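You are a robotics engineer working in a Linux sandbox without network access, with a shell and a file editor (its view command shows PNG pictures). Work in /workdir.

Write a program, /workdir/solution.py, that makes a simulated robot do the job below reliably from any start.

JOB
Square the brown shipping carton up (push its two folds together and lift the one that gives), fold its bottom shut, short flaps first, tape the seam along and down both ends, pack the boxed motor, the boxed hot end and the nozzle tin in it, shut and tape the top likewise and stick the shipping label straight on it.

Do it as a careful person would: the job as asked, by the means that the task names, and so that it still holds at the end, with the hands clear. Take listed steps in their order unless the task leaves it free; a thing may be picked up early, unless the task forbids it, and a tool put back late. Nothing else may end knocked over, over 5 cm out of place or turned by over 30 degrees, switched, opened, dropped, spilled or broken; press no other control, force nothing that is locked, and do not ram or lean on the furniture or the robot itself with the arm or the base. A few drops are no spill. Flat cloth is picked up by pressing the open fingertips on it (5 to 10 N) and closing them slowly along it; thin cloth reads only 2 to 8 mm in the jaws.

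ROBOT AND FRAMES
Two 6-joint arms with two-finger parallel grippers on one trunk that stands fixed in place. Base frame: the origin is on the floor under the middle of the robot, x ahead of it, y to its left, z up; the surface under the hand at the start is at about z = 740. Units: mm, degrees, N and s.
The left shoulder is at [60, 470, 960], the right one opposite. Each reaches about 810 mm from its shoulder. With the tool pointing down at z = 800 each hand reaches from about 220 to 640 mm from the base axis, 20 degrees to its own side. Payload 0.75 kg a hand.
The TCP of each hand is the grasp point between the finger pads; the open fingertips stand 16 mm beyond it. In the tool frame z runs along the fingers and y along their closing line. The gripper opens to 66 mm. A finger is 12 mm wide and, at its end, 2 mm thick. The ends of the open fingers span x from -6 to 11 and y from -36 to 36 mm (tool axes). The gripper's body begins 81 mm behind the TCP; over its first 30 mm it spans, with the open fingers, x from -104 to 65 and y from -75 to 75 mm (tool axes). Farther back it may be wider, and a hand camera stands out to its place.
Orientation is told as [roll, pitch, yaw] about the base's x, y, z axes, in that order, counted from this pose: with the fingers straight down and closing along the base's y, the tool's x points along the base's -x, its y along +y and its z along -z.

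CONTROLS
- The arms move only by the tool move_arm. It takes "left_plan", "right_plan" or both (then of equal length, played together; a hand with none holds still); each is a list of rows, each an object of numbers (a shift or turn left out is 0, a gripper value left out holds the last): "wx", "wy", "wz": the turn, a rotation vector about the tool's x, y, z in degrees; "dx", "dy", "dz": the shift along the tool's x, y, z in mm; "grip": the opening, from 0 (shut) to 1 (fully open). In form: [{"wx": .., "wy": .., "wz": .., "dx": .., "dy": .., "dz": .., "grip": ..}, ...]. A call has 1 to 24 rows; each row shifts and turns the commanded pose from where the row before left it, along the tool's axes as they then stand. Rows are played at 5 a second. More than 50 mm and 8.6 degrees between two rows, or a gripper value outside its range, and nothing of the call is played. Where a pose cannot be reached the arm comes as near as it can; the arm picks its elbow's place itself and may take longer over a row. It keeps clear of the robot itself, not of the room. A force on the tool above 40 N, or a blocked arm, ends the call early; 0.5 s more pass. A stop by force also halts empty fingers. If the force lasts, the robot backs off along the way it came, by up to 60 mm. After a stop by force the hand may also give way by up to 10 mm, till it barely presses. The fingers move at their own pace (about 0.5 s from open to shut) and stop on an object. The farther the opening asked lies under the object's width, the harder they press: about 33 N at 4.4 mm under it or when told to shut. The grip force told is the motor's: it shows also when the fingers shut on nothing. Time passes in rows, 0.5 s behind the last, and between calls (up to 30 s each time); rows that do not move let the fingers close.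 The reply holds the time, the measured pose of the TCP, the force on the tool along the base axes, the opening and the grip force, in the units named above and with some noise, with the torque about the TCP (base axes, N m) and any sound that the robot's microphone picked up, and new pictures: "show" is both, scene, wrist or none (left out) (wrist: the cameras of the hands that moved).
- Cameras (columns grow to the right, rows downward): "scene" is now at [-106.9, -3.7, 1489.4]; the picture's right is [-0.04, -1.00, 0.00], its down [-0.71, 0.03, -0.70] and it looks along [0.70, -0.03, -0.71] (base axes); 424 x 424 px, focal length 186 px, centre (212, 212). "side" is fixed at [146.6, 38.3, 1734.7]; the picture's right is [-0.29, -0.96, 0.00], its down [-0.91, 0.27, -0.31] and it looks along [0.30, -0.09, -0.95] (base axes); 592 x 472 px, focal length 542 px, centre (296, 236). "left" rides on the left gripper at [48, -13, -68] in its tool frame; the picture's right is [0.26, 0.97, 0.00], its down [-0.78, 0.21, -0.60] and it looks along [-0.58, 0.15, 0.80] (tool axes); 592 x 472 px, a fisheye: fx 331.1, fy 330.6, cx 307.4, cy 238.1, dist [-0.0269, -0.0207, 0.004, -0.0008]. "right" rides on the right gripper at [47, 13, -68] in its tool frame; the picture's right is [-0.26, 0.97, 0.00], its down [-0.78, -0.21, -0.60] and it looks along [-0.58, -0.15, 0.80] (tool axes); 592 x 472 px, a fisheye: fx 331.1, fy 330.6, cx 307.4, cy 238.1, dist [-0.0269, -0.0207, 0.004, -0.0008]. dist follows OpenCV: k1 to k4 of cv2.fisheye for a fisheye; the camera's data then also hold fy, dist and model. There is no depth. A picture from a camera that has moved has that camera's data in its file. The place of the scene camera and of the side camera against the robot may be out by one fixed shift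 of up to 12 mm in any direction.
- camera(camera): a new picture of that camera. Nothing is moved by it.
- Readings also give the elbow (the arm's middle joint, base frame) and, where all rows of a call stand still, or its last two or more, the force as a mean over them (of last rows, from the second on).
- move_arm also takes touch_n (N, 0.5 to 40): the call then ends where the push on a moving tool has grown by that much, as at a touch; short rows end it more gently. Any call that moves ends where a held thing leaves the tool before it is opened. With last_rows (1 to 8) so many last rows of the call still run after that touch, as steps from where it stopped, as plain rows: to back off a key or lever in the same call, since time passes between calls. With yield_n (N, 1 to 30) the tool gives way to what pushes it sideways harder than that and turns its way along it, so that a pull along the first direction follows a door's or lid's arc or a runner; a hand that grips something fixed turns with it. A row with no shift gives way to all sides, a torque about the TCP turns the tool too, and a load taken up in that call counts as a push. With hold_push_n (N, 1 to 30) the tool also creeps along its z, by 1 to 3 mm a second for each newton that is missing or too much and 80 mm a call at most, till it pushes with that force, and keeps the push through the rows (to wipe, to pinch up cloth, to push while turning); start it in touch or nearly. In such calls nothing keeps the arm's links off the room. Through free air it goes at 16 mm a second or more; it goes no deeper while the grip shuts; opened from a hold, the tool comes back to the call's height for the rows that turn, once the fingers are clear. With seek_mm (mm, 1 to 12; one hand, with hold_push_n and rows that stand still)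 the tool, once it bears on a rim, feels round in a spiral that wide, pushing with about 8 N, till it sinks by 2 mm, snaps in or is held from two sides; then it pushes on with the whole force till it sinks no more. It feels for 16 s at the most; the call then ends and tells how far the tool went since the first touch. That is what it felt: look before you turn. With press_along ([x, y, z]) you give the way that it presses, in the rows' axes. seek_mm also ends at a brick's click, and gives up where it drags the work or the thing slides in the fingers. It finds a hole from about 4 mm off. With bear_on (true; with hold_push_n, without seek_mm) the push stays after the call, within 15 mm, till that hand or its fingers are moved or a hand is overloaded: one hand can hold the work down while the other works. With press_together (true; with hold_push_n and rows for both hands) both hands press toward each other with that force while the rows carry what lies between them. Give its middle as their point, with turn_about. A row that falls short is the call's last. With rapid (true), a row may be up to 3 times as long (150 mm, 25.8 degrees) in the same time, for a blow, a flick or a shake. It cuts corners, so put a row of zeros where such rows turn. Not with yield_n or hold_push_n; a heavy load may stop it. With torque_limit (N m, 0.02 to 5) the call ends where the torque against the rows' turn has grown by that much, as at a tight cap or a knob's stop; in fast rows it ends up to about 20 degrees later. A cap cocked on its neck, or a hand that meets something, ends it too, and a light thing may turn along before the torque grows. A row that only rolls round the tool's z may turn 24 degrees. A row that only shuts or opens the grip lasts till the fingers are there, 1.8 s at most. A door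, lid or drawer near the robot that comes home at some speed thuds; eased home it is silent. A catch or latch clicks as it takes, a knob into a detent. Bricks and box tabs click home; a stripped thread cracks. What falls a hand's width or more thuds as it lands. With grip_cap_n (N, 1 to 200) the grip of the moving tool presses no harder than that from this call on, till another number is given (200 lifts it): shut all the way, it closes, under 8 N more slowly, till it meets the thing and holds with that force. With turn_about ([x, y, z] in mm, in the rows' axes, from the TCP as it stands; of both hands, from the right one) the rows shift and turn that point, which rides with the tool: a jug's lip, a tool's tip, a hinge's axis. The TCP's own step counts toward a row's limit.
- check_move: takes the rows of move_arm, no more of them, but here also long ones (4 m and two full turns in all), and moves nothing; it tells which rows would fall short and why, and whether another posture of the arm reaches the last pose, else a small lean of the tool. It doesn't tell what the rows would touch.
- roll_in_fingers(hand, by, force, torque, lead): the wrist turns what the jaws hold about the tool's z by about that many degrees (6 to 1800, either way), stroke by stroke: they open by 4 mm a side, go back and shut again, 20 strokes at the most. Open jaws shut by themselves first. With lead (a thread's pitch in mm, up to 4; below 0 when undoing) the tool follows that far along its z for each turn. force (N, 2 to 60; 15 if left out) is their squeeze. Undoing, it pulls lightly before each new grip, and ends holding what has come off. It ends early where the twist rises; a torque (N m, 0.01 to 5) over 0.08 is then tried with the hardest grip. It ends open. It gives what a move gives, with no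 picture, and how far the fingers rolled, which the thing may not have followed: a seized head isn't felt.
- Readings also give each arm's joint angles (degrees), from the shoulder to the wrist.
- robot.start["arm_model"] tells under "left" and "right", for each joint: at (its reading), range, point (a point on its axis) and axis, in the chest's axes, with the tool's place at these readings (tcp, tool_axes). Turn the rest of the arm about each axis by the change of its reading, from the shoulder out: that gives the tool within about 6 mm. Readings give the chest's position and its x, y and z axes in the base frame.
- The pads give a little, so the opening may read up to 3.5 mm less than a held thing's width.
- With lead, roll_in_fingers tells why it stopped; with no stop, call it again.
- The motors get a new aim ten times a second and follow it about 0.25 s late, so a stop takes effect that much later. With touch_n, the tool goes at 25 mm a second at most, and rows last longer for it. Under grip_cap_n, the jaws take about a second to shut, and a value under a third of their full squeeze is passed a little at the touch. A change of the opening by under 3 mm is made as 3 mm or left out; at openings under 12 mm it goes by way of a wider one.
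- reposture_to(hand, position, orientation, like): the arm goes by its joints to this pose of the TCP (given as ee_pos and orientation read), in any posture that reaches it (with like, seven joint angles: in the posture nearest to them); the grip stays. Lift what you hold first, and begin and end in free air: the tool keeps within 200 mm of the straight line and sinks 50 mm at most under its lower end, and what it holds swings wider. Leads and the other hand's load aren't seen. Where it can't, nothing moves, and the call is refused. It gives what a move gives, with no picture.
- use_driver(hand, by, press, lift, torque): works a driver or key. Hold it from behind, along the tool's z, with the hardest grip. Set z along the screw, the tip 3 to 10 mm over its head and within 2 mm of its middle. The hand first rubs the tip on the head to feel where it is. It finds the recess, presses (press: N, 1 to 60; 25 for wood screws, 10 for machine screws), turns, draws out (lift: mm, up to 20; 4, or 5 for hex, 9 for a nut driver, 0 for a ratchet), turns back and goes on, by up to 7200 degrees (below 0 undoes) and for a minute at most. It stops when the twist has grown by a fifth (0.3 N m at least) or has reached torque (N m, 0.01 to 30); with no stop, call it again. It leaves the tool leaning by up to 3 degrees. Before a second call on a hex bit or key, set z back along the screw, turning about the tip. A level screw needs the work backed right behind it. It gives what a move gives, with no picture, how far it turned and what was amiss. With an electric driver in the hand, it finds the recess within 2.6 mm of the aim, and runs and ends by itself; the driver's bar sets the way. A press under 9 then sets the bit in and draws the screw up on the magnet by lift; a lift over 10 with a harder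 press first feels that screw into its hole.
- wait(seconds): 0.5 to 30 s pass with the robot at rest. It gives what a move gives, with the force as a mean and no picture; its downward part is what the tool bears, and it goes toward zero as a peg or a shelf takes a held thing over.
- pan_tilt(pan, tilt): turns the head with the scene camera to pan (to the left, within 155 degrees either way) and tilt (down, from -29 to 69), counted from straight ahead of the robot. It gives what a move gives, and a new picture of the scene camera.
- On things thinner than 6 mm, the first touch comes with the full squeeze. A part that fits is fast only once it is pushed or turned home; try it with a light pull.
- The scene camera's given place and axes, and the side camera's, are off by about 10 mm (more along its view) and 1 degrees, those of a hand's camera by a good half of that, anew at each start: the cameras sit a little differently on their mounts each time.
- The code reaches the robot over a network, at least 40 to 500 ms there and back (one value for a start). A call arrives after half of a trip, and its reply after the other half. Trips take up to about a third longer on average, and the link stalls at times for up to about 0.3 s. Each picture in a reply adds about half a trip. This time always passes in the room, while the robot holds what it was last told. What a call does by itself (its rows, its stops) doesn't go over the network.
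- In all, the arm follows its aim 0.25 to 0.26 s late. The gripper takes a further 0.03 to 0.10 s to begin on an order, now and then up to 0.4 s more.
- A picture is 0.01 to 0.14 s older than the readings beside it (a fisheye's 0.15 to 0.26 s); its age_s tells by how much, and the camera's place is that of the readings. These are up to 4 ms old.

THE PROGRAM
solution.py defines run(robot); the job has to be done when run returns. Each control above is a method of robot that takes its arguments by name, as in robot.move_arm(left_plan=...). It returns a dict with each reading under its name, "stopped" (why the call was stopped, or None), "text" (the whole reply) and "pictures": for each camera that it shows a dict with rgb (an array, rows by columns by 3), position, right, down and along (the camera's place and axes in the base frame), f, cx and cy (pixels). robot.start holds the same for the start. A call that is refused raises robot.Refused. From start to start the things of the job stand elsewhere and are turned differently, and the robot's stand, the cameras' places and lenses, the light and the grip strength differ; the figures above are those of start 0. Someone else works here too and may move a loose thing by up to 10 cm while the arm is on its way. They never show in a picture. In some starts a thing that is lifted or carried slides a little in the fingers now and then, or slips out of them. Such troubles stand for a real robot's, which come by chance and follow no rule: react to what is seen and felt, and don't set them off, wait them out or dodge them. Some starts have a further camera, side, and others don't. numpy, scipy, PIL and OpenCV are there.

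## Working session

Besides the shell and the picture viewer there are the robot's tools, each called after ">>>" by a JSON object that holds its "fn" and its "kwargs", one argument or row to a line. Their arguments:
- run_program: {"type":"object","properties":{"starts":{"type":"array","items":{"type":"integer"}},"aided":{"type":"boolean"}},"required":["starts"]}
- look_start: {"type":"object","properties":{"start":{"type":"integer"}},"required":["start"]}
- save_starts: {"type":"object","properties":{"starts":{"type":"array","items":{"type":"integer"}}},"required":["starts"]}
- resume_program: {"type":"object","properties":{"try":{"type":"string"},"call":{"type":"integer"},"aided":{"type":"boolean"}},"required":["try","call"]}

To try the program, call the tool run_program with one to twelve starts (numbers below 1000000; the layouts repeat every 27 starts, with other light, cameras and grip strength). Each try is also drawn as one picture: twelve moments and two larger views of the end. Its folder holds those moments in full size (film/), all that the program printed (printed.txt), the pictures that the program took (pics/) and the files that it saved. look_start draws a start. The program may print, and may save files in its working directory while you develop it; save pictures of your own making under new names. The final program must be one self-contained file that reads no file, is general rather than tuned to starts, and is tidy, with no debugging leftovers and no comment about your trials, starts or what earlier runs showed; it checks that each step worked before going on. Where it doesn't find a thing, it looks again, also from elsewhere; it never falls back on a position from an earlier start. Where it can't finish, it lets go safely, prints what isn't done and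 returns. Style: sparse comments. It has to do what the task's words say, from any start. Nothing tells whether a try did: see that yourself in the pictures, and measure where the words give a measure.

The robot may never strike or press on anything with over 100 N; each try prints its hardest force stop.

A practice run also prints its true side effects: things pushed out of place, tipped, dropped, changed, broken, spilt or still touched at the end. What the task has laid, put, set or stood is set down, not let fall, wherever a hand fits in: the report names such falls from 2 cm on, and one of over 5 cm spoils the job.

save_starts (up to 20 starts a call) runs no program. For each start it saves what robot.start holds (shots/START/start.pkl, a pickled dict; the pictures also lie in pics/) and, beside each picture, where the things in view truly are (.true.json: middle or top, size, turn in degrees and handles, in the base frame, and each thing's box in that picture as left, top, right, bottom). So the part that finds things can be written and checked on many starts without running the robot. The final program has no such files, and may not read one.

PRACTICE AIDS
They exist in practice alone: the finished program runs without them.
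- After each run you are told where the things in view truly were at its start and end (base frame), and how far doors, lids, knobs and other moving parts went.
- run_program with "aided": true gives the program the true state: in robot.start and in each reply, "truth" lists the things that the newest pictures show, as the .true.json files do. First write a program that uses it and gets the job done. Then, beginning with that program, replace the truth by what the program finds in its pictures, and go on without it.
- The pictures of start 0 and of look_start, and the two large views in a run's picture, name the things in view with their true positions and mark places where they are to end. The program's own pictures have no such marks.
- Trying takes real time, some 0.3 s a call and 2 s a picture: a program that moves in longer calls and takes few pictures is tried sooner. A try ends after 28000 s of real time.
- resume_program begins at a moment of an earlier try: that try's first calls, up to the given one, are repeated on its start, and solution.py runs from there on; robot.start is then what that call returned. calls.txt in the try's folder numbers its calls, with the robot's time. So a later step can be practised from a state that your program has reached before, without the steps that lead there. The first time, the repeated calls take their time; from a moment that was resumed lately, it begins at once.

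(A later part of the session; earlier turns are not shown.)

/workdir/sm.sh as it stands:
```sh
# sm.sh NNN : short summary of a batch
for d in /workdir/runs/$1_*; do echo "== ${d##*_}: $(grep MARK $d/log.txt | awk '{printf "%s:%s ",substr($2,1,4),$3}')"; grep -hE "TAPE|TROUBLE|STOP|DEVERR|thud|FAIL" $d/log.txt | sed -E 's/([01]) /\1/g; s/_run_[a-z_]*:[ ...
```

>>> {"fn": "run_program", "kwargs": {
  "starts": [1,10,13,15,22,23,24,25,26,3],
  "aided": true
}}

```text
start 1: the program ran to its end; ended at 1368 s after 593 calls; force stops 2, the hardest at 48 N; side effects: none; picture: runs/101_start1/film.png
truly, at the start (base frame, mm): boxed motor middle [514.0, 315.0, 775.0], turned -84.0 degrees; brown shipping carton inside top [369.0, 76.0, 818.0], turned -96.0 degrees; boxed hot end middle [422.0, 313.0, 769.0], turned -93.0 degrees; nozzle tin middle [332.0, 306.0, 766.0], turned -89.0 degrees; shipping label middle [439.0, -452.0, 829.0], turned -79.0 degrees; brown shipping carton back bottom flap middle [309.0, -68.0, 751.0], turned to 0.0 degrees (shut 90.0, open 0.0); brown shipping carton back wall middle [398.0, -78.0, 751.0], turned to 178.0 degrees (shut 90.0, open 0.0); brown shipping carton front bottom flap middle [325.0, 81.0, 742.0], turned to 0.0 degrees (shut 90.0, open 0.0); brown shipping carton back top flap middle [486.0, -87.0, 751.0], turned to 0.0 degrees (shut 90.0, open 0.0); brown shipping carton left bottom flap middle [332.0, 115.0, 748.0], turned to 0.0 degrees (shut 90.0, open 0.0); brown shipping carton left wall middle [417.0, 106.0, 748.0], turned to 2.0 degrees (shut 90.0, open 0.0); brown shipping carton front top flap middle [502.0, 62.0, 742.0], turned to 0.0 degrees (shut 90.0, open 0.0); brown shipping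 carton left top flap middle [501.0, 98.0, 748.0], turned to 0.0 degrees (shut 90.0, open 0.0); red tape gun middle [471.0, -294.0, 783.0], turned 13.0 degrees; order board middle [424.0, 313.0, 747.0], turned -89.0 degrees; packing tool board middle [490.0, -373.0, 747.0], turned -79.0 degrees
truly, at the end (base frame, mm): brown shipping carton middle [441.0, 21.0, 792.0], turned -39.0 degrees; boxed motor middle [367.0, -73.0, 766.0], turned -38.0 degrees; boxed hot end middle [425.0, -14.0, 762.0], turned -38.0 degrees; nozzle tin middle [340.0, 0.0, 759.0], turned -51.0 degrees; shipping label middle [440.0, -452.0, 829.0], turned -79.0 degrees; label feeder middle [466.0, -447.0, 791.0], turned -79.0 degrees; order board middle [424.0, 313.0, 747.0], turned -89.0 degrees; red tape gun middle [475.0, -279.0, 783.0], turned 14.0 degrees; packing tool board middle [490.0, -373.0, 747.0], turned -79.0 degrees; brown shipping carton back top flap middle [373.0, -73.0, 843.0], turned to 90.3 degrees (shut 90.0, open 0.0); brown shipping carton back wall middle [349.0, -103.0, 792.0], turned to 92.6 degrees (shut 90.0, open 0.0); brown shipping carton right top flap middle [451.0, -89.0, 839.0], turned to 90.0 degrees (shut 90.0, open 0.0); grey work t-shirt middle [522.0, 633.0, 784.0], its own corners (two of the hem, then the upper outer ends) [[428.0, 625.0, 743.0], [532.0, 651.0, 742.0], [441.0, 504.0, 752.0], [453.0, 692.0, 741.0]], the middle of its top edge [632.0, 601.0, 745.0], 12% lying open; brown shipping carton right wall middle [482.0, -111.0, 792.0], turned to 87.4 degrees (shut 90.0, open 0.0)
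truly, parts that move: brown shipping carton back bottom flap turns from 90 (shut) to 0 (open) degrees: 0 at the start, -23.2 to 90.3 on the way, 90 at the end; brown shipping carton back wall turns from 90 (shut) to 0 (open) degrees: 178 at the start, 45 to 178 on the way, 92.6 at the end; brown shipping carton front bottom flap turns from 90 (shut) to 0 (open) degrees: 0 at the start, -4.3 to 90.4 on the way, 90 at the end; brown shipping carton back top flap turns from 90 (shut) to 0 (open) degrees: 0 at the start, -58 to 90.4 on the way, 90.3 at the end; brown shipping carton left bottom flap turns from 90 (shut) to 0 (open) degrees: 0 at the start, -0.7 to 155.5 on the way, 89.7 at the end; brown shipping carton left wall turns from 90 (shut) to 0 (open) degrees: 2 at the start, 2 to 135 on the way, 87.4 at the end; brown shipping carton front top flap turns from 90 (shut) to 0 (open) degrees: 0 at the start, -59.1 to 90.4 on the way, 90.3 at the end; brown shipping carton left top flap turns from 90 (shut) to 0 (open) degrees: 0 at the start, -0.8 to 151.9 on the way, 90 at the end
Not done: tape the top, stick the label on (an arm was stopped in row 5 (right hand): the force on the tool passed its limit at 45
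cpu 345

start 10: the program ran to its end; ended at 790 s after 353 calls; force stops 1, the hardest at 40 N; side effects: none; picture: runs/101_start10/film.png
truly, at the start (base frame, mm): brown shipping carton middle [430.0, 92.0, 742.0], turned -75.0 degrees; boxed motor middle [515.0, 351.0, 775.0], turned -80.0 degrees; brown shipping carton inside top [387.0, 80.0, 818.0], turned -75.0 degrees; boxed hot end middle [424.0, 343.0, 769.0], turned -89.0 degrees; nozzle tin middle [334.0, 331.0, 766.0], turned -85.0 degrees; shipping label middle [419.0, -400.0, 829.0], turned -96.0 degrees; order board middle [426.0, 343.0, 747.0], turned -85.0 degrees; brown shipping carton back bottom flap middle [384.0, -76.0, 751.0], turned to 0.0 degrees (shut 90.0, open 0.0); brown shipping carton front bottom flap middle [344.0, 68.0, 742.0], turned to 0.0 degrees (shut 90.0, open 0.0); brown shipping carton left bottom flap middle [339.0, 103.0, 748.0], turned to 0.0 degrees (shut 90.0, open 0.0); brown shipping carton left wall middle [420.0, 126.0, 748.0], turned to 2.0 degrees (shut 90.0, open 0.0); brown shipping carton back wall middle [469.0, -53.0, 751.0], turned to 178.0 degrees (shut 90.0, open 0.0); brown shipping carton left top flap middle [502.0, 148.0, 748.0], turned to 0.0 degrees (shut 90.0, open 0.0); brown shipping carton front top flap middle [515.0, 115.0, 742.0], turned to 0.0 degrees (shut 90.0, open 0.0); brown shipping carton back top flap middle [555.0, -29.0, 751.0], turned to 0.0 degrees (shut 90.0, open 0.0); red tape gun middle [497.0, -259.0, 783.0], turned -4.0 degrees
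truly, at the end (base frame, mm): brown shipping carton middle [489.0, 25.0, 895.0], turned -93.0 degrees; boxed motor middle [515.0, 351.0, 775.0], turned -80.0 degrees; brown shipping carton inside top [533.0, 23.0, 819.0], turned -93.0 degrees; boxed hot end middle [424.0, 343.0, 769.0], turned -89.0 degrees; nozzle tin middle [334.0, 331.0, 766.0], turned -85.0 degrees; shipping label middle [419.0, -400.0, 829.0], turned -96.0 degrees; label feeder middle [445.0, -403.0, 791.0], turned -96.0 degrees; order board middle [426.0, 343.0, 747.0], turned -85.0 degrees; packing tool board middle [491.0, -339.0, 747.0], turned -96.0 degrees; brown shipping carton left top flap middle [409.0, 138.0, 818.0], turned to -1.3 degrees (shut 90.0, open 0.0); red tape gun middle [500.0, -244.0, 783.0], turned -5.0 degrees; brown shipping carton left wall middle [494.0, 134.0, 818.0], turned to 87.4 degrees (shut 90.0, open 0.0); brown shipping carton right top flap middle [398.0, -86.0, 819.0], turned to -0.7 degrees (shut 90.0, open 0.0); grey work t-shirt middle [522.0, 633.0, 784.0], its own corners (two of the hem, then the upper outer ends) [[428.0, 625.0, 743.0], [532.0, 651.0, 742.0], [441.0, 504.0, 752.0], [453.0, 692.0, 741.0]], the middle of its top edge [632.0, 601.0, 745.0], 12% lying open; brown shipping carton front top flap middle [400.0, 29.0, 895.0], turned to -0.1 degrees (shut 90.0, open 0.0); brown shipping carton right wall middle [483.0, -90.0, 818.0], turned to 87.4 degrees (shut 90.0, open 0.0)
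truly, parts that move: brown shipping carton back bottom flap turns from 90 (shut) to 0 (open) degrees: 0 at the start, -24.7 to 90.3 on the way, 90.3 at the end; brown shipping carton front bottom flap turns from 90 (shut) to 0 (open) degrees: 0 at the start, -2.6 to 90.3 on the way, 90.2 at the end; brown shipping carton left bottom flap turns from 90 (shut) to 0 (open) degrees: 0 at the start, -0.5 to 155.4 on the way, 90 at the end; brown shipping carton left wall turns from 90 (shut) to 0 (open) degrees: 2 at the start, 2 to 135 on the way, 87.4 at the end; brown shipping carton back wall turns from 90 (shut) to 0 (open) degrees: 178 at the start, 45 to 178 on the way, 92.6 at the end; brown shipping carton left top flap turns from 90 (shut) to 0 (open) degrees: 0 at the start, -1.4 to 0 on the way, -1.3 at the end; brown shipping carton front top flap turns from 90 (shut) to 0 (open) degrees: 0 at the start, -3.6 to 5.4 on the way, -0.1 at the end; brown shipping carton back top flap turns from 90 (shut) to 0 (open) degrees: 0 at the start, -4.6 to 5.4 on the way, 0.7 at the end
Not done: turn the carton over, pack the goods, fold the top shut, tape the top, stick the label on (the carton was not found).
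cpu 137

start 13: the program ran to its end; ended at 1790 s after 740 calls; force stops 1, the hardest at 40 N; side effects: none; picture: runs/101_start13/film.png
truly, at the start (base frame, mm): brown shipping carton middle [395.0, 66.0, 742.0], turned -101.0 degrees; boxed motor middle [492.0, 293.0, 775.0], turned -93.0 degrees; brown shipping carton inside top [351.0, 74.0, 818.0], turned -101.0 degrees; boxed hot end middle [401.0, 306.0, 769.0], turned -102.0 degrees; nozzle tin middle [311.0, 315.0, 766.0], turned -98.0 degrees; shipping label middle [373.0, -437.0, 829.0], turned -96.0 degrees; order board middle [403.0, 306.0, 747.0], turned -98.0 degrees; brown shipping carton back wall middle [365.0, -81.0, 751.0], turned to 178.0 degrees (shut 90.0, open 0.0); brown shipping carton back bottom flap middle [278.0, -64.0, 751.0], turned to 0.0 degrees (shut 90.0, open 0.0); brown shipping carton back top flap middle [452.0, -99.0, 751.0], turned to 0.0 degrees (shut 90.0, open 0.0); brown shipping carton front bottom flap middle [308.0, 83.0, 742.0], turned to 0.0 degrees (shut 90.0, open 0.0); brown shipping carton left wall middle [402.0, 100.0, 748.0], turned to 2.0 degrees (shut 90.0, open 0.0); brown shipping carton left bottom flap middle [319.0, 117.0, 748.0], turned to 0.0 degrees (shut 90.0, open 0.0); brown shipping carton front top flap middle [482.0, 48.0, 742.0], turned to 0.0 degrees (shut 90.0, open 0.0); grey work t-shirt middle [472.0, 583.0, 784.0], its own corners (two of the hem, then the upper outer ends) [[378.0, 575.0, 743.0], [482.0, 601.0, 742.0], [391.0, 454.0, 752.0], [403.0, 642.0, 741.0]], the middle of its top edge [582.0, 551.0, 745.0], 12% lying open; brown shipping carton left top flap middle [485.0, 83.0, 748.0], turned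 to 0.0 degrees (shut 90.0, open 0.0)
truly, at the end (base frame, mm): brown shipping carton middle [449.0, 12.0, 792.0], turned -39.0 degrees; boxed motor middle [376.0, -82.0, 766.0], turned -39.0 degrees; boxed hot end middle [431.0, -19.0, 762.0], turned -39.0 degrees; nozzle tin middle [352.0, -10.0, 759.0], turned -59.0 degrees; shipping label middle [373.0, -437.0, 829.0], turned -96.0 degrees; label feeder middle [399.0, -440.0, 791.0], turned -96.0 degrees; order board middle [403.0, 306.0, 747.0], turned -98.0 degrees; packing tool board middle [445.0, -377.0, 747.0], turned -96.0 degrees; red tape gun middle [456.0, -283.0, 783.0], turned -5.0 degrees; grey work t-shirt middle [472.0, 583.0, 784.0], its own corners (two of the hem, then the upper outer ends) [[378.0, 575.0, 743.0], [482.0, 601.0, 742.0], [391.0, 454.0, 752.0], [403.0, 642.0, 741.0]], the middle of its top edge [582.0, 551.0, 745.0], 12% lying open; brown shipping carton back top flap middle [380.0, -81.0, 843.0], turned to 90.3 degrees (shut 90.0, open 0.0); brown shipping carton back wall middle [356.0, -110.0, 792.0], turned to 92.6 degrees (shut 90.0, open 0.0); brown shipping carton right top flap middle [458.0, -97.0, 839.0], turned to 90.0 degrees (shut 90.0, open 0.0); brown shipping carton right wall middle [489.0, -120.0, 792.0], turned to 87.4 degrees (shut 90.0, open 0.0)
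truly, parts that move: brown shipping carton back wall turns from 90 (shut) to 0 (open) degrees: 178 at the start, 45 to 178 on the way, 92.6 at the end; brown shipping carton back bottom flap turns from 90 (shut) to 0 (open) degrees: 0 at the start, -24.2 to 90.4 on the way, 90 at the end; brown shipping carton back top flap turns from 90 (shut) to 0 (open) degrees: 0 at the start, -55.5 to 90.4 on the way, 90.3 at the end; brown shipping carton front bottom flap turns from 90 (shut) to 0 (open) degrees: 0 at the start, -3.2 to 90.4 on the way, 90 at the end; brown shipping carton left wall turns from 90 (shut) to 0 (open) degrees: 2 at the start, 2 to 135 on the way, 87.4 at the end; brown shipping carton left bottom flap turns from 90 (shut) to 0 (open) degrees: 0 at the start, -2.3 to 156.5 on the way, 89.7 at the end; brown shipping carton front top flap turns from 90 (shut) to 0 (open) degrees: 0 at the start, -59.7 to 90.3 on the way, 90.3 at the end; brown shipping carton left top flap turns from 90 (shut) to 0 (open) degrees: 0 at the start, -1.3 to 152.3 on the way, 90 at the end
Not done: tape the top, stick the label on (it did not come out as it should).
cpu 354

start 15: the program ran to its end; ended at 985 s after 456 calls; force stops 1, the hardest at 40 N; side effects: none; picture: runs/101_start15/film.png
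truly, at the start (base frame, mm): brown shipping carton middle [437.0, 82.0, 742.0], turned -81.0 degrees; boxed motor middle [560.0, 342.0, 775.0], turned -87.0 degrees; brown shipping carton inside top [393.0, 75.0, 818.0], turned -81.0 degrees; boxed hot end middle [468.0, 346.0, 769.0], turned -96.0 degrees; nozzle tin middle [378.0, 345.0, 766.0], turned -92.0 degrees; shipping label middle [407.0, -402.0, 829.0], turned -92.0 degrees; brown shipping carton back bottom flap middle [373.0, -80.0, 751.0], turned to 0.0 degrees (shut 90.0, open 0.0); brown shipping carton back wall middle [461.0, -66.0, 751.0], turned to 178.0 degrees (shut 90.0, open 0.0); order board middle [470.0, 346.0, 747.0], turned -92.0 degrees; brown shipping carton front bottom flap middle [349.0, 68.0, 742.0], turned to 0.0 degrees (shut 90.0, open 0.0); brown shipping carton left bottom flap middle [347.0, 103.0, 748.0], turned to 0.0 degrees (shut 90.0, open 0.0); red tape gun middle [473.0, -255.0, 783.0], turned 0.0 degrees; brown shipping carton back top flap middle [548.0, -52.0, 751.0], turned to 0.0 degrees (shut 90.0, open 0.0); brown shipping carton left wall middle [431.0, 117.0, 748.0], turned to 2.0 degrees (shut 90.0, open 0.0); grey work t-shirt middle [522.0, 632.0, 784.0], its own corners (two of the hem, then the upper outer ends) [[428.0, 624.0, 743.0], [532.0, 651.0, 742.0], [441.0, 504.0, 752.0], [453.0, 692.0, 741.0]], the middle of its top edge [632.0, 600.0, 745.0], 12% lying open; brown shipping carton front top flap middle [525.0, 96.0, 742.0], turned to 0.0 degrees (shut 90.0, open 0.0)
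truly, at the end (base frame, mm): brown shipping carton middle [487.0, 31.0, 895.0], turned -95.0 degrees; boxed motor middle [560.0, 342.0, 775.0], turned -87.0 degrees; brown shipping carton inside top [531.0, 27.0, 819.0], turned -95.0 degrees; boxed hot end middle [468.0, 346.0, 769.0], turned -96.0 degrees; nozzle tin middle [378.0, 345.0, 766.0], turned -92.0 degrees; shipping label middle [407.0, -402.0, 829.0], turned -92.0 degrees; label feeder middle [433.0, -403.0, 791.0], turned -92.0 degrees; order board middle [470.0, 346.0, 747.0], turned -92.0 degrees; packing tool board middle [474.0, -336.0, 747.0], turned -92.0 degrees; brown shipping carton left top flap middle [410.0, 146.0, 818.0], turned to -1.3 degrees (shut 90.0, open 0.0); red tape gun middle [476.0, -241.0, 783.0], turned 0.0 degrees; brown shipping carton left wall middle [495.0, 139.0, 818.0], turned to 87.4 degrees (shut 90.0, open 0.0); brown shipping carton front top flap middle [398.0, 38.0, 895.0], turned to -0.2 degrees (shut 90.0, open 0.0); brown shipping carton right top flap middle [393.0, -78.0, 819.0], turned to -0.2 degrees (shut 90.0, open 0.0); grey work t-shirt middle [522.0, 632.0, 784.0], its own corners (two of the hem, then the upper outer ends) [[428.0, 624.0, 743.0], [532.0, 651.0, 742.0], [441.0, 504.0, 752.0], [453.0, 692.0, 741.0]], the middle of its top edge [632.0, 600.0, 745.0], 12% lying open; brown shipping carton right wall middle [477.0, -84.0, 818.0], turned to 87.4 degrees (shut 90.0, open 0.0)
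truly, parts that move: brown shipping carton back bottom flap turns from 90 (shut) to 0 (open) degrees: 0 at the start, -22.7 to 90.4 on the way, 90.3 at the end; brown shipping carton back wall turns from 90 (shut) to 0 (open) degrees: 178 at the start, 45 to 178 on the way, 92.6 at the end; brown shipping carton front bottom flap turns from 90 (shut) to 0 (open) degrees: 0 at the start, -2.4 to 90.4 on the way, 90.3 at the end; brown shipping carton left bottom flap turns from 90 (shut) to 0 (open) degrees: 0 at the start, -1.5 to 155.4 on the way, 90 at the end; brown shipping carton back top flap turns from 90 (shut) to 0 (open) degrees: 0 at the start, -0.2 to 3.1 on the way, 1.2 at the end; brown shipping carton left wall turns from 90 (shut) to 0 (open) degrees: 2 at the start, 2 to 135 on the way, 87.4 at the end; brown shipping carton front top flap turns from 90 (shut) to 0 (open) degrees: 0 at the start, -1.2 to 3.2 on the way, -0.2 at the end; brown shipping carton right bottom flap turns from 90 (shut) to 0 (open) degrees: -0 at the start, -1.2 to 151.6 on the way, 90 at the end
Not done: turn the carton over, pack the goods, fold the top shut, tape the top, stick the label on (the left hand cannot reach [ 
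cpu 284

start 22: the program ran to its end; ended at 1578 s after 639 calls; force stops 0; side effects: none; picture: runs/101_start22/film.png
truly, at the start (base frame, mm): brown shipping carton middle [456.0, 73.0, 742.0], turned -104.0 degrees; boxed motor middle [556.0, 310.0, 775.0], turned -109.0 degrees; brown shipping carton inside top [413.0, 83.0, 818.0], turned -104.0 degrees; boxed hot end middle [472.0, 347.0, 769.0], turned -118.0 degrees; nozzle tin middle [388.0, 380.0, 766.0], turned -114.0 degrees; shipping label middle [398.0, -423.0, 829.0], turned -93.0 degrees; order board middle [474.0, 346.0, 747.0], turned -114.0 degrees; brown shipping carton left bottom flap middle [382.0, 127.0, 748.0], turned to 0.0 degrees (shut 90.0, open 0.0); brown shipping carton left wall middle [464.0, 107.0, 748.0], turned to 2.0 degrees (shut 90.0, open 0.0); brown shipping carton front bottom flap middle [370.0, 94.0, 742.0], turned to 0.0 degrees (shut 90.0, open 0.0); brown shipping carton back bottom flap middle [333.0, -51.0, 751.0], turned to 0.0 degrees (shut 90.0, open 0.0); brown shipping carton back wall middle [420.0, -73.0, 751.0], turned to 178.0 degrees (shut 90.0, open 0.0); brown shipping carton left top flap middle [547.0, 86.0, 748.0], turned to 0.0 degrees (shut 90.0, open 0.0); brown shipping carton front top flap middle [542.0, 51.0, 742.0], turned to 0.0 degrees (shut 90.0, open 0.0); brown shipping carton back top flap middle [506.0, -94.0, 751.0], turned to 0.0 degrees (shut 90.0, open 0.0); red tape gun middle [468.0, -277.0, 783.0], turned -1.0 degrees
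truly, at the end (base frame, mm): brown shipping carton middle [445.0, 21.0, 792.0], turned -39.0 degrees; boxed motor middle [369.0, -71.0, 766.0], turned -39.0 degrees; boxed hot end middle [427.0, -13.0, 762.0], turned -39.0 degrees; nozzle tin middle [345.0, 1.0, 759.0], turned -72.0 degrees; shipping label middle [398.0, -423.0, 829.0], turned -93.0 degrees; label feeder middle [424.0, -424.0, 791.0], turned -93.0 degrees; packing tool board middle [467.0, -359.0, 747.0], turned -93.0 degrees; red tape gun middle [471.0, -263.0, 783.0], turned -1.0 degrees; order board middle [474.0, 346.0, 747.0], turned -114.0 degrees; brown shipping carton back top flap middle [377.0, -73.0, 843.0], turned to 90.3 degrees (shut 90.0, open 0.0); brown shipping carton back wall middle [353.0, -102.0, 792.0], turned to 92.6 degrees (shut 90.0, open 0.0); brown shipping carton right top flap middle [455.0, -88.0, 839.0], turned to 90.0 degrees (shut 90.0, open 0.0); grey work t-shirt middle [522.0, 633.0, 784.0], its own corners (two of the hem, then the upper outer ends) [[428.0, 625.0, 743.0], [532.0, 651.0, 742.0], [441.0, 504.0, 752.0], [453.0, 692.0, 741.0]], the middle of its top edge [632.0, 601.0, 745.0], 12% lying open; brown shipping carton right wall middle [486.0, -111.0, 792.0], turned to 87.4 degrees (shut 90.0, open 0.0)
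truly, parts that move: brown shipping carton left bottom flap turns from 90 (shut) to 0 (open) degrees: 0 at the start, -0.9 to 155.9 on the way, 89.7 at the end; brown shipping carton left wall turns from 90 (shut) to 0 (open) degrees: 2 at the start, 2 to 135 on the way, 87.4 at the end; brown shipping carton front bottom flap turns from 90 (shut) to 0 (open) degrees: 0 at the start, -3.9 to 90.4 on the way, 90 at the end; brown shipping carton back bottom flap turns from 90 (shut) to 0 (open) degrees: 0 at the start, -24.9 to 90.3 on the way, 90 at the end; brown shipping carton back wall turns from 90 (shut) to 0 (open) degrees: 178 at the start, 45 to 178 on the way, 92.6 at the end; brown shipping carton left top flap turns from 90 (shut) to 0 (open) degrees: 0 at the start, -0.7 to 152.2 on the way, 90 at the end; brown shipping carton front top flap turns from 90 (shut) to 0 (open) degrees: 0 at the start, -61.8 to 90.4 on the way, 90.3 at the end; brown shipping carton back top flap turns from 90 (shut) to 0 (open) degrees: 0 at the start, -56.4 to 90.4 on the way, 90.3 at the end
Not done: tape the top, stick the label on (it did not come out as it should).
cpu 326

start 23: the program ran to its end; ended at 1606 s after 648 calls; force stops 0; side effects: none; picture: runs/101_start23/film.png
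truly, at the start (base frame, mm): brown shipping carton middle [472.0, 110.0, 742.0], turned -86.0 degrees; boxed motor middle [530.0, 338.0, 775.0], turned -94.0 degrees; brown shipping carton inside top [428.0, 107.0, 818.0], turned -86.0 degrees; boxed hot end middle [439.0, 353.0, 769.0], turned -103.0 degrees; nozzle tin middle [349.0, 364.0, 766.0], turned -99.0 degrees; shipping label middle [381.0, -416.0, 829.0], turned -94.0 degrees; brown shipping carton back bottom flap middle [394.0, -45.0, 751.0], turned to 0.0 degrees (shut 90.0, open 0.0); brown shipping carton back wall middle [482.0, -39.0, 751.0], turned to 178.0 degrees (shut 90.0, open 0.0); brown shipping carton front bottom flap middle [384.0, 104.0, 742.0], turned to 0.0 degrees (shut 90.0, open 0.0); brown shipping carton left bottom flap middle [385.0, 139.0, 748.0], turned to 0.0 degrees (shut 90.0, open 0.0); brown shipping carton left wall middle [470.0, 145.0, 748.0], turned to 2.0 degrees (shut 90.0, open 0.0); order board middle [441.0, 353.0, 747.0], turned -99.0 degrees; brown shipping carton back top flap middle [571.0, -33.0, 751.0], turned to 0.0 degrees (shut 90.0, open 0.0); brown shipping carton front top flap middle [561.0, 116.0, 742.0], turned to 0.0 degrees (shut 90.0, open 0.0); brown shipping carton left top flap middle [555.0, 151.0, 748.0], turned to 0.0 degrees (shut 90.0, open 0.0); red tape gun middle [455.0, -272.0, 783.0], turned -2.0 degrees
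truly, at the end (base frame, mm): brown shipping carton middle [446.0, 19.0, 792.0], turned -38.0 degrees; boxed motor middle [378.0, -75.0, 766.0], turned -38.0 degrees; brown shipping carton inside top [399.0, -41.0, 748.0], turned -38.0 degrees; boxed hot end middle [433.0, -15.0, 762.0], turned -39.0 degrees; nozzle tin middle [348.0, -1.0, 759.0], turned -58.0 degrees; shipping label middle [381.0, -416.0, 829.0], turned -94.0 degrees; label feeder middle [407.0, -418.0, 791.0], turned -94.0 degrees; packing tool board middle [451.0, -353.0, 747.0], turned -94.0 degrees; order board middle [441.0, 353.0, 747.0], turned -99.0 degrees; red tape gun middle [470.0, -256.0, 783.0], turned -2.0 degrees; brown shipping carton back top flap middle [380.0, -75.0, 843.0], turned to 90.3 degrees (shut 90.0, open 0.0); brown shipping carton back wall middle [356.0, -105.0, 792.0], turned to 92.6 degrees (shut 90.0, open 0.0); brown shipping carton right top flap middle [458.0, -90.0, 839.0], turned to 90.0 degrees (shut 90.0, open 0.0); grey work t-shirt middle [522.0, 632.0, 784.0], its own corners (two of the hem, then the upper outer ends) [[428.0, 624.0, 743.0], [532.0, 651.0, 742.0], [441.0, 504.0, 752.0], [453.0, 692.0, 741.0]], the middle of its top edge [632.0, 600.0, 745.0], 12% lying open; brown shipping carton right wall middle [489.0, -112.0, 792.0], turned to 87.4 degrees (shut 90.0, open 0.0)
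truly, parts that move: brown shipping carton back bottom flap turns from 90 (shut) to 0 (open) degrees: 0 at the start, -22.6 to 90.4 on the way, 90 at the end; brown shipping carton back wall turns from 90 (shut) to 0 (open) degrees: 178 at the start, 45 to 178 on the way, 92.6 at the end; brown shipping carton front bottom flap turns from 90 (shut) to 0 (open) degrees: 0 at the start, -3.8 to 90.4 on the way, 90 at the end; brown shipping carton left bottom flap turns from 90 (shut) to 0 (open) degrees: 0 at the start, -0.7 to 156.1 on the way, 89.7 at the end; brown shipping carton left wall turns from 90 (shut) to 0 (open) degrees: 2 at the start, 2 to 135 on the way, 87.4 at the end; brown shipping carton back top flap turns from 90 (shut) to 0 (open) degrees: 0 at the start, -60.3 to 90.4 on the way, 90.3 at the end; brown shipping carton front top flap turns from 90 (shut) to 0 (open) degrees: 0 at the start, -58.5 to 90.4 on the way, 90.3 at the end; brown shipping carton left top flap turns from 90 (shut) to 0 (open) degrees: 0 at the start, -1.2 to 152.2 on the way, 90 at the end
Not done: tape the top, stick the label on (it did not come out as it should).
cpu 332

start 24: the program ran to its end; ended at 670 s after 294 calls; force stops 1, the hardest at 40 N; side effects: none; picture: runs/101_start24/film.png
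truly, at the start (base frame, mm): brown shipping carton middle [434.0, 100.0, 742.0], turned -68.0 degrees; boxed motor middle [544.0, 331.0, 775.0], turned -102.0 degrees; brown shipping carton inside top [393.0, 83.0, 818.0], turned -68.0 degrees; boxed hot end middle [456.0, 358.0, 769.0], turned -111.0 degrees; nozzle tin middle [368.0, 380.0, 766.0], turned -107.0 degrees; shipping label middle [401.0, -418.0, 829.0], turned -83.0 degrees; brown shipping carton back bottom flap middle [408.0, -72.0, 751.0], turned to 0.0 degrees (shut 90.0, open 0.0); brown shipping carton front bottom flap middle [352.0, 67.0, 742.0], turned to 0.0 degrees (shut 90.0, open 0.0); brown shipping carton back wall middle [490.0, -39.0, 751.0], turned to 178.0 degrees (shut 90.0, open 0.0); brown shipping carton left bottom flap middle [342.0, 101.0, 748.0], turned to 0.0 degrees (shut 90.0, open 0.0); order board middle [458.0, 358.0, 747.0], turned -107.0 degrees; brown shipping carton left wall middle [421.0, 133.0, 748.0], turned to 2.0 degrees (shut 90.0, open 0.0); brown shipping carton left top flap middle [500.0, 165.0, 748.0], turned to 0.0 degrees (shut 90.0, open 0.0); red tape gun middle [446.0, -263.0, 783.0], turned 9.0 degrees; brown shipping carton back top flap middle [573.0, -5.0, 751.0], turned to 0.0 degrees (shut 90.0, open 0.0); brown shipping carton front top flap middle [516.0, 133.0, 742.0], turned to 0.0 degrees (shut 90.0, open 0.0)
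truly, at the end (base frame, mm): brown shipping carton middle [493.0, 28.0, 895.0], turned -92.0 degrees; boxed motor middle [544.0, 333.0, 775.0], turned -102.0 degrees; brown shipping carton inside top [538.0, 26.0, 819.0], turned -92.0 degrees; boxed hot end middle [456.0, 358.0, 769.0], turned -111.0 degrees; nozzle tin middle [368.0, 380.0, 766.0], turned -107.0 degrees; shipping label middle [401.0, -418.0, 829.0], turned -83.0 degrees; label feeder middle [427.0, -416.0, 791.0], turned -83.0 degrees; order board middle [458.0, 358.0, 747.0], turned -107.0 degrees; packing tool board middle [458.0, -344.0, 747.0], turned -83.0 degrees; red tape gun middle [441.0, -242.0, 783.0], turned 4.0 degrees; brown shipping carton left top flap middle [412.0, 140.0, 818.0], turned to -1.0 degrees (shut 90.0, open 0.0); brown shipping carton left wall middle [497.0, 136.0, 818.0], turned to 87.4 degrees (shut 90.0, open 0.0); brown shipping carton right top flap middle [404.0, -85.0, 819.0], turned to -1.2 degrees (shut 90.0, open 0.0); grey work t-shirt middle [522.0, 633.0, 784.0], its own corners (two of the hem, then the upper outer ends) [[428.0, 625.0, 743.0], [532.0, 651.0, 742.0], [441.0, 504.0, 752.0], [453.0, 692.0, 741.0]], the middle of its top edge [632.0, 601.0, 745.0], 12% lying open; brown shipping carton front top flap middle [404.0, 31.0, 895.0], turned to -0.2 degrees (shut 90.0, open 0.0); brown shipping carton right wall middle [489.0, -87.0, 818.0], turned to 87.4 degrees (shut 90.0, open 0.0)
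truly, parts that move: brown shipping carton back bottom flap turns from 90 (shut) to 0 (open) degrees: 0 at the start, -24.3 to 90.3 on the way, 90.3 at the end; brown shipping carton front bottom flap turns from 90 (shut) to 0 (open) degrees: 0 at the start, -3.5 to 90.3 on the way, 90.2 at the end; brown shipping carton back wall turns from 90 (shut) to 0 (open) degrees: 178 at the start, 45 to 178 on the way, 92.6 at the end; brown shipping carton left bottom flap turns from 90 (shut) to 0 (open) degrees: 0 at the start, -0.6 to 155 on the way, 90 at the end; brown shipping carton left wall turns from 90 (shut) to 0 (open) degrees: 2 at the start, 2 to 135 on the way, 87.4 at the end; brown shipping carton left top flap turns from 90 (shut) to 0 (open) degrees: 0 at the start, -1.1 to 0 on the way, -1 at the end; brown shipping carton back top flap turns from 90 (shut) to 0 (open) degrees: 0 at the start, -5.4 to 4.6 on the way, 1.2 at the end; brown shipping carton front top flap turns from 90 (shut) to 0 (open) degrees: 0 at the start, -4.6 to 3 on the way, -0.2 at the end
Not done: turn the carton over, pack the goods, fold the top shut, tape the top, stick the label on (the carton was not found).
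cpu 123

start 25: the program ran to its end; ended at 1377 s after 581 calls; force stops 3, the hardest at 44 N; side effects: none; picture: runs/101_start25/film.png
truly, at the start (base frame, mm): brown shipping carton middle [411.0, 81.0, 742.0], turned -88.0 degrees; boxed motor middle [559.0, 348.0, 775.0], turned -73.0 degrees; brown shipping carton inside top [367.0, 80.0, 818.0], turned -88.0 degrees; boxed hot end middle [469.0, 328.0, 769.0], turned -82.0 degrees; nozzle tin middle [382.0, 305.0, 766.0], turned -78.0 degrees; shipping label middle [446.0, -445.0, 829.0], turned -84.0 degrees; brown shipping carton back bottom flap middle [327.0, -71.0, 751.0], turned to 0.0 degrees (shut 90.0, open 0.0); brown shipping carton back wall middle [416.0, -69.0, 751.0], turned to 178.0 degrees (shut 90.0, open 0.0); brown shipping carton back top flap middle [505.0, -66.0, 751.0], turned to 0.0 degrees (shut 90.0, open 0.0); brown shipping carton front bottom flap middle [323.0, 78.0, 742.0], turned to 0.0 degrees (shut 90.0, open 0.0); brown shipping carton left bottom flap middle [326.0, 114.0, 748.0], turned to 0.0 degrees (shut 90.0, open 0.0); brown shipping carton left wall middle [410.0, 116.0, 748.0], turned to 2.0 degrees (shut 90.0, open 0.0); order board middle [471.0, 329.0, 747.0], turned -78.0 degrees; brown shipping carton front top flap middle [500.0, 84.0, 742.0], turned to 0.0 degrees (shut 90.0, open 0.0); red tape gun middle [492.0, -291.0, 783.0], turned 8.0 degrees; brown shipping carton left top flap middle [495.0, 119.0, 748.0], turned to 0.0 degrees (shut 90.0, open 0.0)
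truly, at the end (base frame, mm): brown shipping carton middle [439.0, 21.0, 792.0], turned -38.0 degrees; boxed motor middle [367.0, -75.0, 766.0], turned -35.0 degrees; brown shipping carton inside top [391.0, -39.0, 748.0], turned -38.0 degrees; boxed hot end middle [425.0, -13.0, 762.0], turned -38.0 degrees; nozzle tin middle [343.0, 1.0, 759.0], turned -36.0 degrees; shipping label middle [446.0, -445.0, 829.0], turned -84.0 degrees; label feeder middle [472.0, -443.0, 791.0], turned -84.0 degrees; order board middle [471.0, 329.0, 747.0], turned -78.0 degrees; packing tool board middle [503.0, -371.0, 747.0], turned -84.0 degrees; red tape gun middle [498.0, -268.0, 783.0], turned 9.0 degrees; brown shipping carton back top flap middle [368.0, -80.0, 867.0], turned to 51.0 degrees (shut 90.0, open 0.0); brown shipping carton back wall middle [349.0, -103.0, 792.0], turned to 92.6 degrees (shut 90.0, open 0.0); brown shipping carton right top flap middle [451.0, -88.0, 840.0], turned to 88.7 degrees (shut 90.0, open 0.0); grey work t-shirt middle [522.0, 633.0, 784.0], its own corners (two of the hem, then the upper outer ends) [[428.0, 625.0, 743.0], [532.0, 651.0, 742.0], [441.0, 504.0, 752.0], [453.0, 692.0, 741.0]], the middle of its top edge [632.0, 601.0, 745.0], 12% lying open; brown shipping carton right wall middle [482.0, -110.0, 792.0], turned to 87.4 degrees (shut 90.0, open 0.0)
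truly, parts that move: brown shipping carton back bottom flap turns from 90 (shut) to 0 (open) degrees: 0 at the start, -22 to 90.3 on the way, 90 at the end; brown shipping carton back wall turns from 90 (shut) to 0 (open) degrees: 178 at the start, 45 to 178 on the way, 92.6 at the end; brown shipping carton back top flap turns from 90 (shut) to 0 (open) degrees: 0 at the start, -63.4 to 90.4 on the way, 51 at the end; brown shipping carton front bottom flap turns from 90 (shut) to 0 (open) degrees: 0 at the start, -2.2 to 90.3 on the way, 90 at the end; brown shipping carton left bottom flap turns from 90 (shut) to 0 (open) degrees: 0 at the start, -0.7 to 154.8 on the way, 89.7 at the end; brown shipping carton left wall turns from 90 (shut) to 0 (open) degrees: 2 at the start, 2 to 135 on the way, 87.4 at the end; brown shipping carton front top flap turns from 90 (shut) to 0 (open) degrees: 0 at the start, -58 to 90.4 on the way, 50.8 at the end; brown shipping carton left top flap turns from 90 (shut) to 0 (open) degrees: 0 at the start, -1.3 to 152.2 on the way, 88.7 at the end
Not done: tape the top, stick the label on (an arm was stopped in row 5 (left hand): the force on the tool passed its limit at 40 
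cpu 336

start 26: the program ran to its end; ended at 1619 s after 706 calls; force stops 0; side effects: none; picture: runs/101_start26/film.png
truly, at the start (base frame, mm): brown shipping carton middle [429.0, 75.0, 742.0], turned -94.0 degrees; boxed motor middle [566.0, 317.0, 775.0], turned -107.0 degrees; brown shipping carton inside top [384.0, 78.0, 818.0], turned -94.0 degrees; boxed hot end middle [480.0, 351.0, 769.0], turned -116.0 degrees; nozzle tin middle [395.0, 381.0, 766.0], turned -112.0 degrees; shipping label middle [398.0, -430.0, 829.0], turned -99.0 degrees; brown shipping carton back bottom flap middle [328.0, -68.0, 751.0], turned to 0.0 degrees (shut 90.0, open 0.0); brown shipping carton back wall middle [417.0, -75.0, 751.0], turned to 178.0 degrees (shut 90.0, open 0.0); brown shipping carton front bottom flap middle [340.0, 82.0, 742.0], turned to 0.0 degrees (shut 90.0, open 0.0); brown shipping carton back top flap middle [506.0, -81.0, 751.0], turned to 0.0 degrees (shut 90.0, open 0.0); brown shipping carton left bottom flap middle [347.0, 116.0, 748.0], turned to 0.0 degrees (shut 90.0, open 0.0); order board middle [482.0, 350.0, 747.0], turned -112.0 degrees; brown shipping carton left wall middle [431.0, 110.0, 748.0], turned to 2.0 degrees (shut 90.0, open 0.0); brown shipping carton front top flap middle [517.0, 68.0, 742.0], turned to 0.0 degrees (shut 90.0, open 0.0); brown shipping carton left top flap middle [516.0, 103.0, 748.0], turned to 0.0 degrees (shut 90.0, open 0.0); red tape gun middle [483.0, -292.0, 783.0], turned -7.0 degrees
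truly, at the end (base frame, mm): brown shipping carton middle [440.0, 8.0, 792.0], turned -40.0 degrees; boxed motor middle [367.0, -82.0, 766.0], turned -40.0 degrees; boxed hot end middle [423.0, -25.0, 762.0], turned -37.0 degrees; nozzle tin middle [342.0, -12.0, 759.0], turned -70.0 degrees; shipping label middle [398.0, -430.0, 829.0], turned -99.0 degrees; label feeder middle [423.0, -434.0, 791.0], turned -99.0 degrees; packing tool board middle [473.0, -373.0, 747.0], turned -99.0 degrees; order board middle [482.0, 350.0, 747.0], turned -112.0 degrees; red tape gun middle [485.0, -282.0, 783.0], turned -7.0 degrees; brown shipping carton back top flap middle [372.0, -85.0, 843.0], turned to 90.3 degrees (shut 90.0, open 0.0); brown shipping carton back wall middle [348.0, -114.0, 792.0], turned to 92.6 degrees (shut 90.0, open 0.0); brown shipping carton right top flap middle [450.0, -101.0, 839.0], turned to 90.0 degrees (shut 90.0, open 0.0); grey work t-shirt middle [522.0, 633.0, 784.0], its own corners (two of the hem, then the upper outer ends) [[428.0, 625.0, 743.0], [532.0, 651.0, 742.0], [441.0, 504.0, 752.0], [453.0, 692.0, 741.0]], the middle of its top edge [632.0, 601.0, 745.0], 12% lying open; brown shipping carton right wall middle [480.0, -124.0, 792.0], turned to 87.4 degrees (shut 90.0, open 0.0)
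truly, parts that move: brown shipping carton back bottom flap turns from 90 (shut) to 0 (open) degrees: 0 at the start, -24.6 to 90.4 on the way, 90 at the end; brown shipping carton back wall turns from 90 (shut) to 0 (open) degrees: 178 at the start, 45 to 178 on the way, 92.6 at the end; brown shipping carton front bottom flap turns from 90 (shut) to 0 (open) degrees: 0 at the start, -2.4 to 90.4 on the way, 90 at the end; brown shipping carton back top flap turns from 90 (shut) to 0 (open) degrees: 0 at the start, -60.4 to 90.4 on the way, 90.3 at the end; brown shipping carton left bottom flap turns from 90 (shut) to 0 (open) degrees: 0 at the start, -2.6 to 156.5 on the way, 89.7 at the end; brown shipping carton left wall turns from 90 (shut) to 0 (open) degrees: 2 at the start, 2 to 135 on the way, 87.4 at the end; brown shipping carton front top flap turns from 90 (shut) to 0 (open) degrees: 0 at the start, -59.6 to 90.3 on the way, 90.3 at the end; brown shipping carton left top flap turns from 90 (shut) to 0 (open) degrees: 0 at the start, -0.9 to 152.3 on the way, 90 at the end
Not done: tape the top, stick the label on (it did not come out as it should).
cpu 340

start 3: the program ran to its end; ended at 1977 s after 825 calls; force stops 0; side effects: none; picture: runs/101_start3/film.png
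truly, at the start (base frame, mm): brown shipping carton middle [444.0, 83.0, 742.0], turned -88.0 degrees; boxed motor middle [528.0, 338.0, 775.0], turned -73.0 degrees; brown shipping carton inside top [400.0, 82.0, 818.0], turned -88.0 degrees; boxed hot end middle [438.0, 319.0, 769.0], turned -82.0 degrees; nozzle tin middle [351.0, 295.0, 766.0], turned -78.0 degrees; shipping label middle [394.0, -401.0, 829.0], turned -104.0 degrees; brown shipping carton back bottom flap middle [362.0, -70.0, 751.0], turned to 0.0 degrees (shut 90.0, open 0.0); order board middle [440.0, 319.0, 747.0], turned -78.0 degrees; brown shipping carton front bottom flap middle [356.0, 80.0, 742.0], turned to 0.0 degrees (shut 90.0, open 0.0); brown shipping carton left bottom flap middle [358.0, 115.0, 748.0], turned to 0.0 degrees (shut 90.0, open 0.0); brown shipping carton back wall middle [450.0, -66.0, 751.0], turned to 178.0 degrees (shut 90.0, open 0.0); brown shipping carton left wall middle [443.0, 119.0, 748.0], turned to 2.0 degrees (shut 90.0, open 0.0); brown shipping carton left top flap middle [528.0, 122.0, 748.0], turned to 0.0 degrees (shut 90.0, open 0.0); brown shipping carton back top flap middle [539.0, -63.0, 751.0], turned to 0.0 degrees (shut 90.0, open 0.0); brown shipping carton front top flap middle [533.0, 87.0, 742.0], turned to 0.0 degrees (shut 90.0, open 0.0); red tape gun middle [491.0, -272.0, 783.0], turned -12.0 degrees
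truly, at the end (base frame, mm): brown shipping carton middle [446.0, 14.0, 792.0], turned -39.0 degrees; boxed motor middle [372.0, -81.0, 766.0], turned -38.0 degrees; brown shipping carton inside top [398.0, -46.0, 748.0], turned -39.0 degrees; boxed hot end middle [430.0, -23.0, 762.0], turned -40.0 degrees; nozzle tin middle [346.0, -10.0, 759.0], turned -23.0 degrees; shipping label middle [395.0, -401.0, 829.0], turned -104.0 degrees; label feeder middle [420.0, -407.0, 791.0], turned -104.0 degrees; order board middle [440.0, 319.0, 747.0], turned -78.0 degrees; packing tool board middle [474.0, -351.0, 747.0], turned -104.0 degrees; red tape gun middle [496.0, -256.0, 783.0], turned -12.0 degrees; brown shipping carton back top flap middle [379.0, -80.0, 843.0], turned to 90.3 degrees (shut 90.0, open 0.0); brown shipping carton back wall middle [355.0, -110.0, 792.0], turned to 92.6 degrees (shut 90.0, open 0.0); brown shipping carton right top flap middle [457.0, -96.0, 839.0], turned to 90.0 degrees (shut 90.0, open 0.0); grey work t-shirt middle [522.0, 633.0, 784.0], its own corners (two of the hem, then the upper outer ends) [[428.0, 625.0, 743.0], [532.0, 651.0, 742.0], [441.0, 504.0, 752.0], [453.0, 692.0, 741.0]], the middle of its top edge [632.0, 601.0, 745.0], 12% lying open; brown shipping carton right wall middle [488.0, -118.0, 792.0], turned to 87.4 degrees (shut 90.0, open 0.0)
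truly, parts that move: brown shipping carton back bottom flap turns from 90 (shut) to 0 (open) degrees: 0 at the start, -20.8 to 90.3 on the way, 90 at the end; brown shipping carton front bottom flap turns from 90 (shut) to 0 (open) degrees: 0 at the start, -2.4 to 90.3 on the way, 90 at the end; brown shipping carton left bottom flap turns from 90 (shut) to 0 (open) degrees: 0 at the start, -0.3 to 155.5 on the way, 89.7 at the end; brown shipping carton back wall turns from 90 (shut) to 0 (open) degrees: 178 at the start, 45 to 178 on the way, 92.6 at the end; brown shipping carton left wall turns from 90 (shut) to 0 (open) degrees: 2 at the start, 2 to 135 on the way, 87.4 at the end; brown shipping carton left top flap turns from 90 (shut) to 0 (open) degrees: 0 at the start, -0.6 to 151.9 on the way, 90 at the end; brown shipping carton back top flap turns from 90 (shut) to 0 (open) degrees: 0 at the start, -54.6 to 90.3 on the way, 90.3 at the end; brown shipping carton front top flap turns from 90 (shut) to 0 (open) degrees: 0 at the start, -58.1 to 90.4 on the way, 90.3 at the end
Not done: tape the top, stick the label on (it did not come out as it should).
cpu 378
```

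```bash
cd /workdir && sh sm.sh 101 16
```

```text
== start1: surv:15 slid:33 open:72 squa:84 fold:151 tape:234 lay_:264 turn:280 pack:403 fold:464 end:593 
TAPE [11111111111111111111] [111011] [62, 60]
STOP 360stopped in row 4 (left hand): the held thing left the tool; the commanded pose is now the measu
TROUBLE 360an arm was stopped in row 4 (left hand): the held thing left the tool ['pack_goods:1291', '<lambda>:1291', 'pack:1276']
STOP 481stopped in row 5 (right hand): the force on the tool passed its limit at 48 N (the readings are
TROUBLE 481an arm was stopped in row 5 (right hand): the force on the tool passed its limit at 48 N ( ['tape_once:1181', 'take_gun:1092', 'seize:852']
STOP 504 stopped in row 5 (right hand): the force on the tool passed its limit at 45 N (the readings are
TROUBLE 504 an arm was stopped in row 5 (right hand): the force on the tool passed its limit at 45 N ( ['tape_once:1181', 'take_gun:1092', 'seize:852'
TAPE [11111111111111111111] [111111] [88, 88]
TROUBLE 584 an arm was stopped in row 5 (right hand): the force on the tool passed its limit at 45 N ( ['', '', 'tape_seam:1198']
== start10: surv:15 slid:34 open:73 squa:85 fold:148 tape:296 end:353 
TAPE [11111111111111111111] [111001] [62, 60]
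TAPE [11111111111111111111] [111011] [62, 58]
STOP 322 stopped in row 5 (right hand): the force on the tool passed its limit at 40N (the readings are
TROUBLE 322 an arm was stopped in row 5 (right hand): the force on the tool passed its limit at 40N ( ['', 'turn_over:1244', 'lay_down:1216']
TROUBLE 344 the carton was not found ['turn_over:1244', 'watch:791', 'find:787']
== start13: surv:15 slid:51 open:93 squa:105 fold:193 tape:276 lay_:309 turn:326 pack:446 fold:514 end:740 
STOP 27 stopped in row 3 (right hand): the force on the tool passed its limit at 40N (the readings are
TROUBLE 27 an arm was stopped in row 3 (right hand): the force on the tool passed its limit at 40N ( ['square_up:977', 'open_tube:922', 'slide_flat:88
STOP 146 stopped in row 3 (right hand): the arm was blocked; the commanded pose is now the measured one
TROUBLE 146 an arm was stopped in row 3 (right hand): the arm was blocked ['fold_shut:1079', 'trap_short_flaps:1062', 'turn_in:1052']
TAPE [11111111111111111111] [111001] [62, 64]
TROUBLE 343 a thing was no longer where it had been seen ['<lambda>:1291', 'pack:1274', 'seize:849']
TAPE [11111111111111111111] [111011] [88, 88]
TAPE [11111111111111111111] [111011] [88, 88]
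TAPE [11111111111111111111] [111111] [88, 88]
TROUBLE 731it did not come out as it should ['', '', 'tape_seam:1198']
== start15: surv:15 slid:34 open:71 squa:84 fold:147 tape:231 end:456 
TAPE [11111111111111111111] [110001] [36, 64]
STOP 257 stopped in row 6 (right hand): the force on the tool passed its limit at 40N (the readings are
TROUBLE 257 an arm was stopped in row 6 (right hand): the force on the tool passed its limit at 40N ( ['', 'turn_over:1244', 'lay_down:1216']
TROUBLE 279 the left hand cannot reach [ 538.  171. 1014.] ['pressing:411', 'leg:403', 'reach:399']
TROUBLE 302 the left hand cannot reach [ 538.  170. 1014.] ['pressing:411', 'leg:403', 'reach:399']
TROUBLE 324 the left hand cannot reach [ 539.  170. 1014.] ['pressing:411', 'leg:403', 'reach:399']
TROUBLE 344 the left hand cannot reach [ 539.  170. 1014.] ['turn_over:1244', 'lay_down:1209', 'turn_to:999']
TROUBLE 365 the left hand cannot reach [ 539.  169. 1014.] ['pressing:411', 'leg:403', 'reach:399']
TROUBLE 385 the left hand cannot reach [ 539.  170. 1014.] ['pressing:411', 'leg:403', 'reach:399']
TROUBLE 405 the left hand cannot reach [ 538.  171. 1014.] ['pressing:411', 'leg:403', 'reach:399']
TROUBLE 427 the left hand cannot reach [ 538.  171. 1014.] ['turn_over:1244', 'lay_down:1209', 'turn_to:999']
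TROUBLE 447 the left hand cannot reach [ 538.  171. 1014.] ['', '', 'turn_over:1244']
== start22: surv:15 slid:33 open:72 squa:83 fold:146 tape:219 lay_:251 turn:268 pack:364 fold:429 end:639 
TAPE [11111111111111111111] [111001] [62, 64]
TAPE [11111111111111111111] [111001] [88, 88]
TAPE [11111111111111111111] [111001] [88, 88]
TAPE [11111111111111111111] [111011] [88, 88]
TROUBLE 630it did not come out as it should ['', '', 'tape_seam:1198']
== start23: surv:15 slid:33 open:69 squa:80 fold:144 tape:228 lay_:258 turn:273 pack:368 fold:430 end:648 
TAPE [11111111111111111111] [111011] [88, 60]
TAPE [11111111111111111111] [111011] [88, 88]
TAPE [11111111111111111111] [111011] [88, 88]
TAPE [11111111111111111111] [111011] [88, 88]
TROUBLE 639 it did not come out as it should ['', '', 'tape_seam:1198']
== start24: surv:15 slid:34 open:72 squa:84 fold:152 tape:237 end:294 
TAPE [11111111111111111111] [011001] [60, 60]
STOP 262 stopped in row 5 (right hand): the force on the tool passed its limit at 40N (the readings are
TROUBLE 262 an arm was stopped in row 5 (right hand): the force on the tool passed its limit at 40N ( ['', 'turn_over:1244', 'lay_down:1216']
TROUBLE 285 the carton was not found ['turn_over:1244', 'watch:791', 'find:787']
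== start25: surv:15 slid:32 open:69 squa:80 fold:142 tape:257 lay_:287 turn:303 pack:402 fold:467 end:581 
STOP 166 stopped in row 4 (right hand): the held thing left the tool; the commanded pose is now the meas
TROUBLE 166 an arm was stopped in row 4 (right hand): the held thing left the tool ['tape_seam:1198', 'tape_once:1181', 'take_gun:1097']
TAPE [00111111111111111111] [010011] [88, 60]
STOP 487 stopped in row 5 (right hand): the force on the tool passed its limit at 44 N (the readings are
TROUBLE 487 an arm was stopped in row 5 (right hand): the force on the tool passed its limit at 44 N ( ['tape_once:1181', 'take_gun:1092', 'seize:852'
STOP 511stopped in row 5 (right hand): the force on the tool passed its limit at 41N (the readings are
TROUBLE 511an arm was stopped in row 5 (right hand): the force on the tool passed its limit at 41N ( ['tape_once:1181', 'take_gun:1092', 'seize:852']
STOP 554 stopped in row 5 (left hand): the force on the tool passed its limit at 40N (the readings are 
TROUBLE 554 an arm was stopped in row 5 (left hand): the force on the tool passed its limit at 40N (t ['tape_once:1190', 'run_tape:1143', 'roll:1133']
TROUBLE 572 an arm was stopped in row 5 (left hand): the force on the tool passed its limit at 40N (t ['', '', 'tape_seam:1198']
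== start26: surv:15 slid:34 open:74 squa:86 fold:170 tape:254 lay_:285 turn:300 pack:396 fold:464 end:706 
STOP 127 stopped in row 3 (right hand): the arm was blocked; the commanded pose is now the measured one
TROUBLE 127 an arm was stopped in row 3 (right hand): the arm was blocked ['fold_shut:1079', 'trap_short_flaps:1062', 'turn_in:1052']
TAPE [11111111111111111111] [111011] [88, 66]
TAPE [11111111111111111111] [011011] [88, 88]
TAPE [11111111111111111111] [111011] [88, 88]
TAPE [11111111111111111111] [111111] [88, 88]
TROUBLE 697 it did not come out as it should ['', '', 'tape_seam:1198']
== start3: surv:15 slid:33 open:74 squa:85 fold:148 tape:381 lay_:411 turn:429 pack:526 fold:593 end:825 
TAPE [11111111111111111111] [111001] [82, 64]
TAPE [11111111111111111111] [111011] [88, 64]
TAPE [11111111111111111111] [111011] [86, 64]
TAPE [11111111111111111111] [111011] [88, 88]
TAPE [11111111111111111111] [111011] [88, 88]
TAPE [11111111111111111111] [111011] [88, 88]
TROUBLE 816 it did not come out as it should ['', '', 'tape_seam:1198']
```

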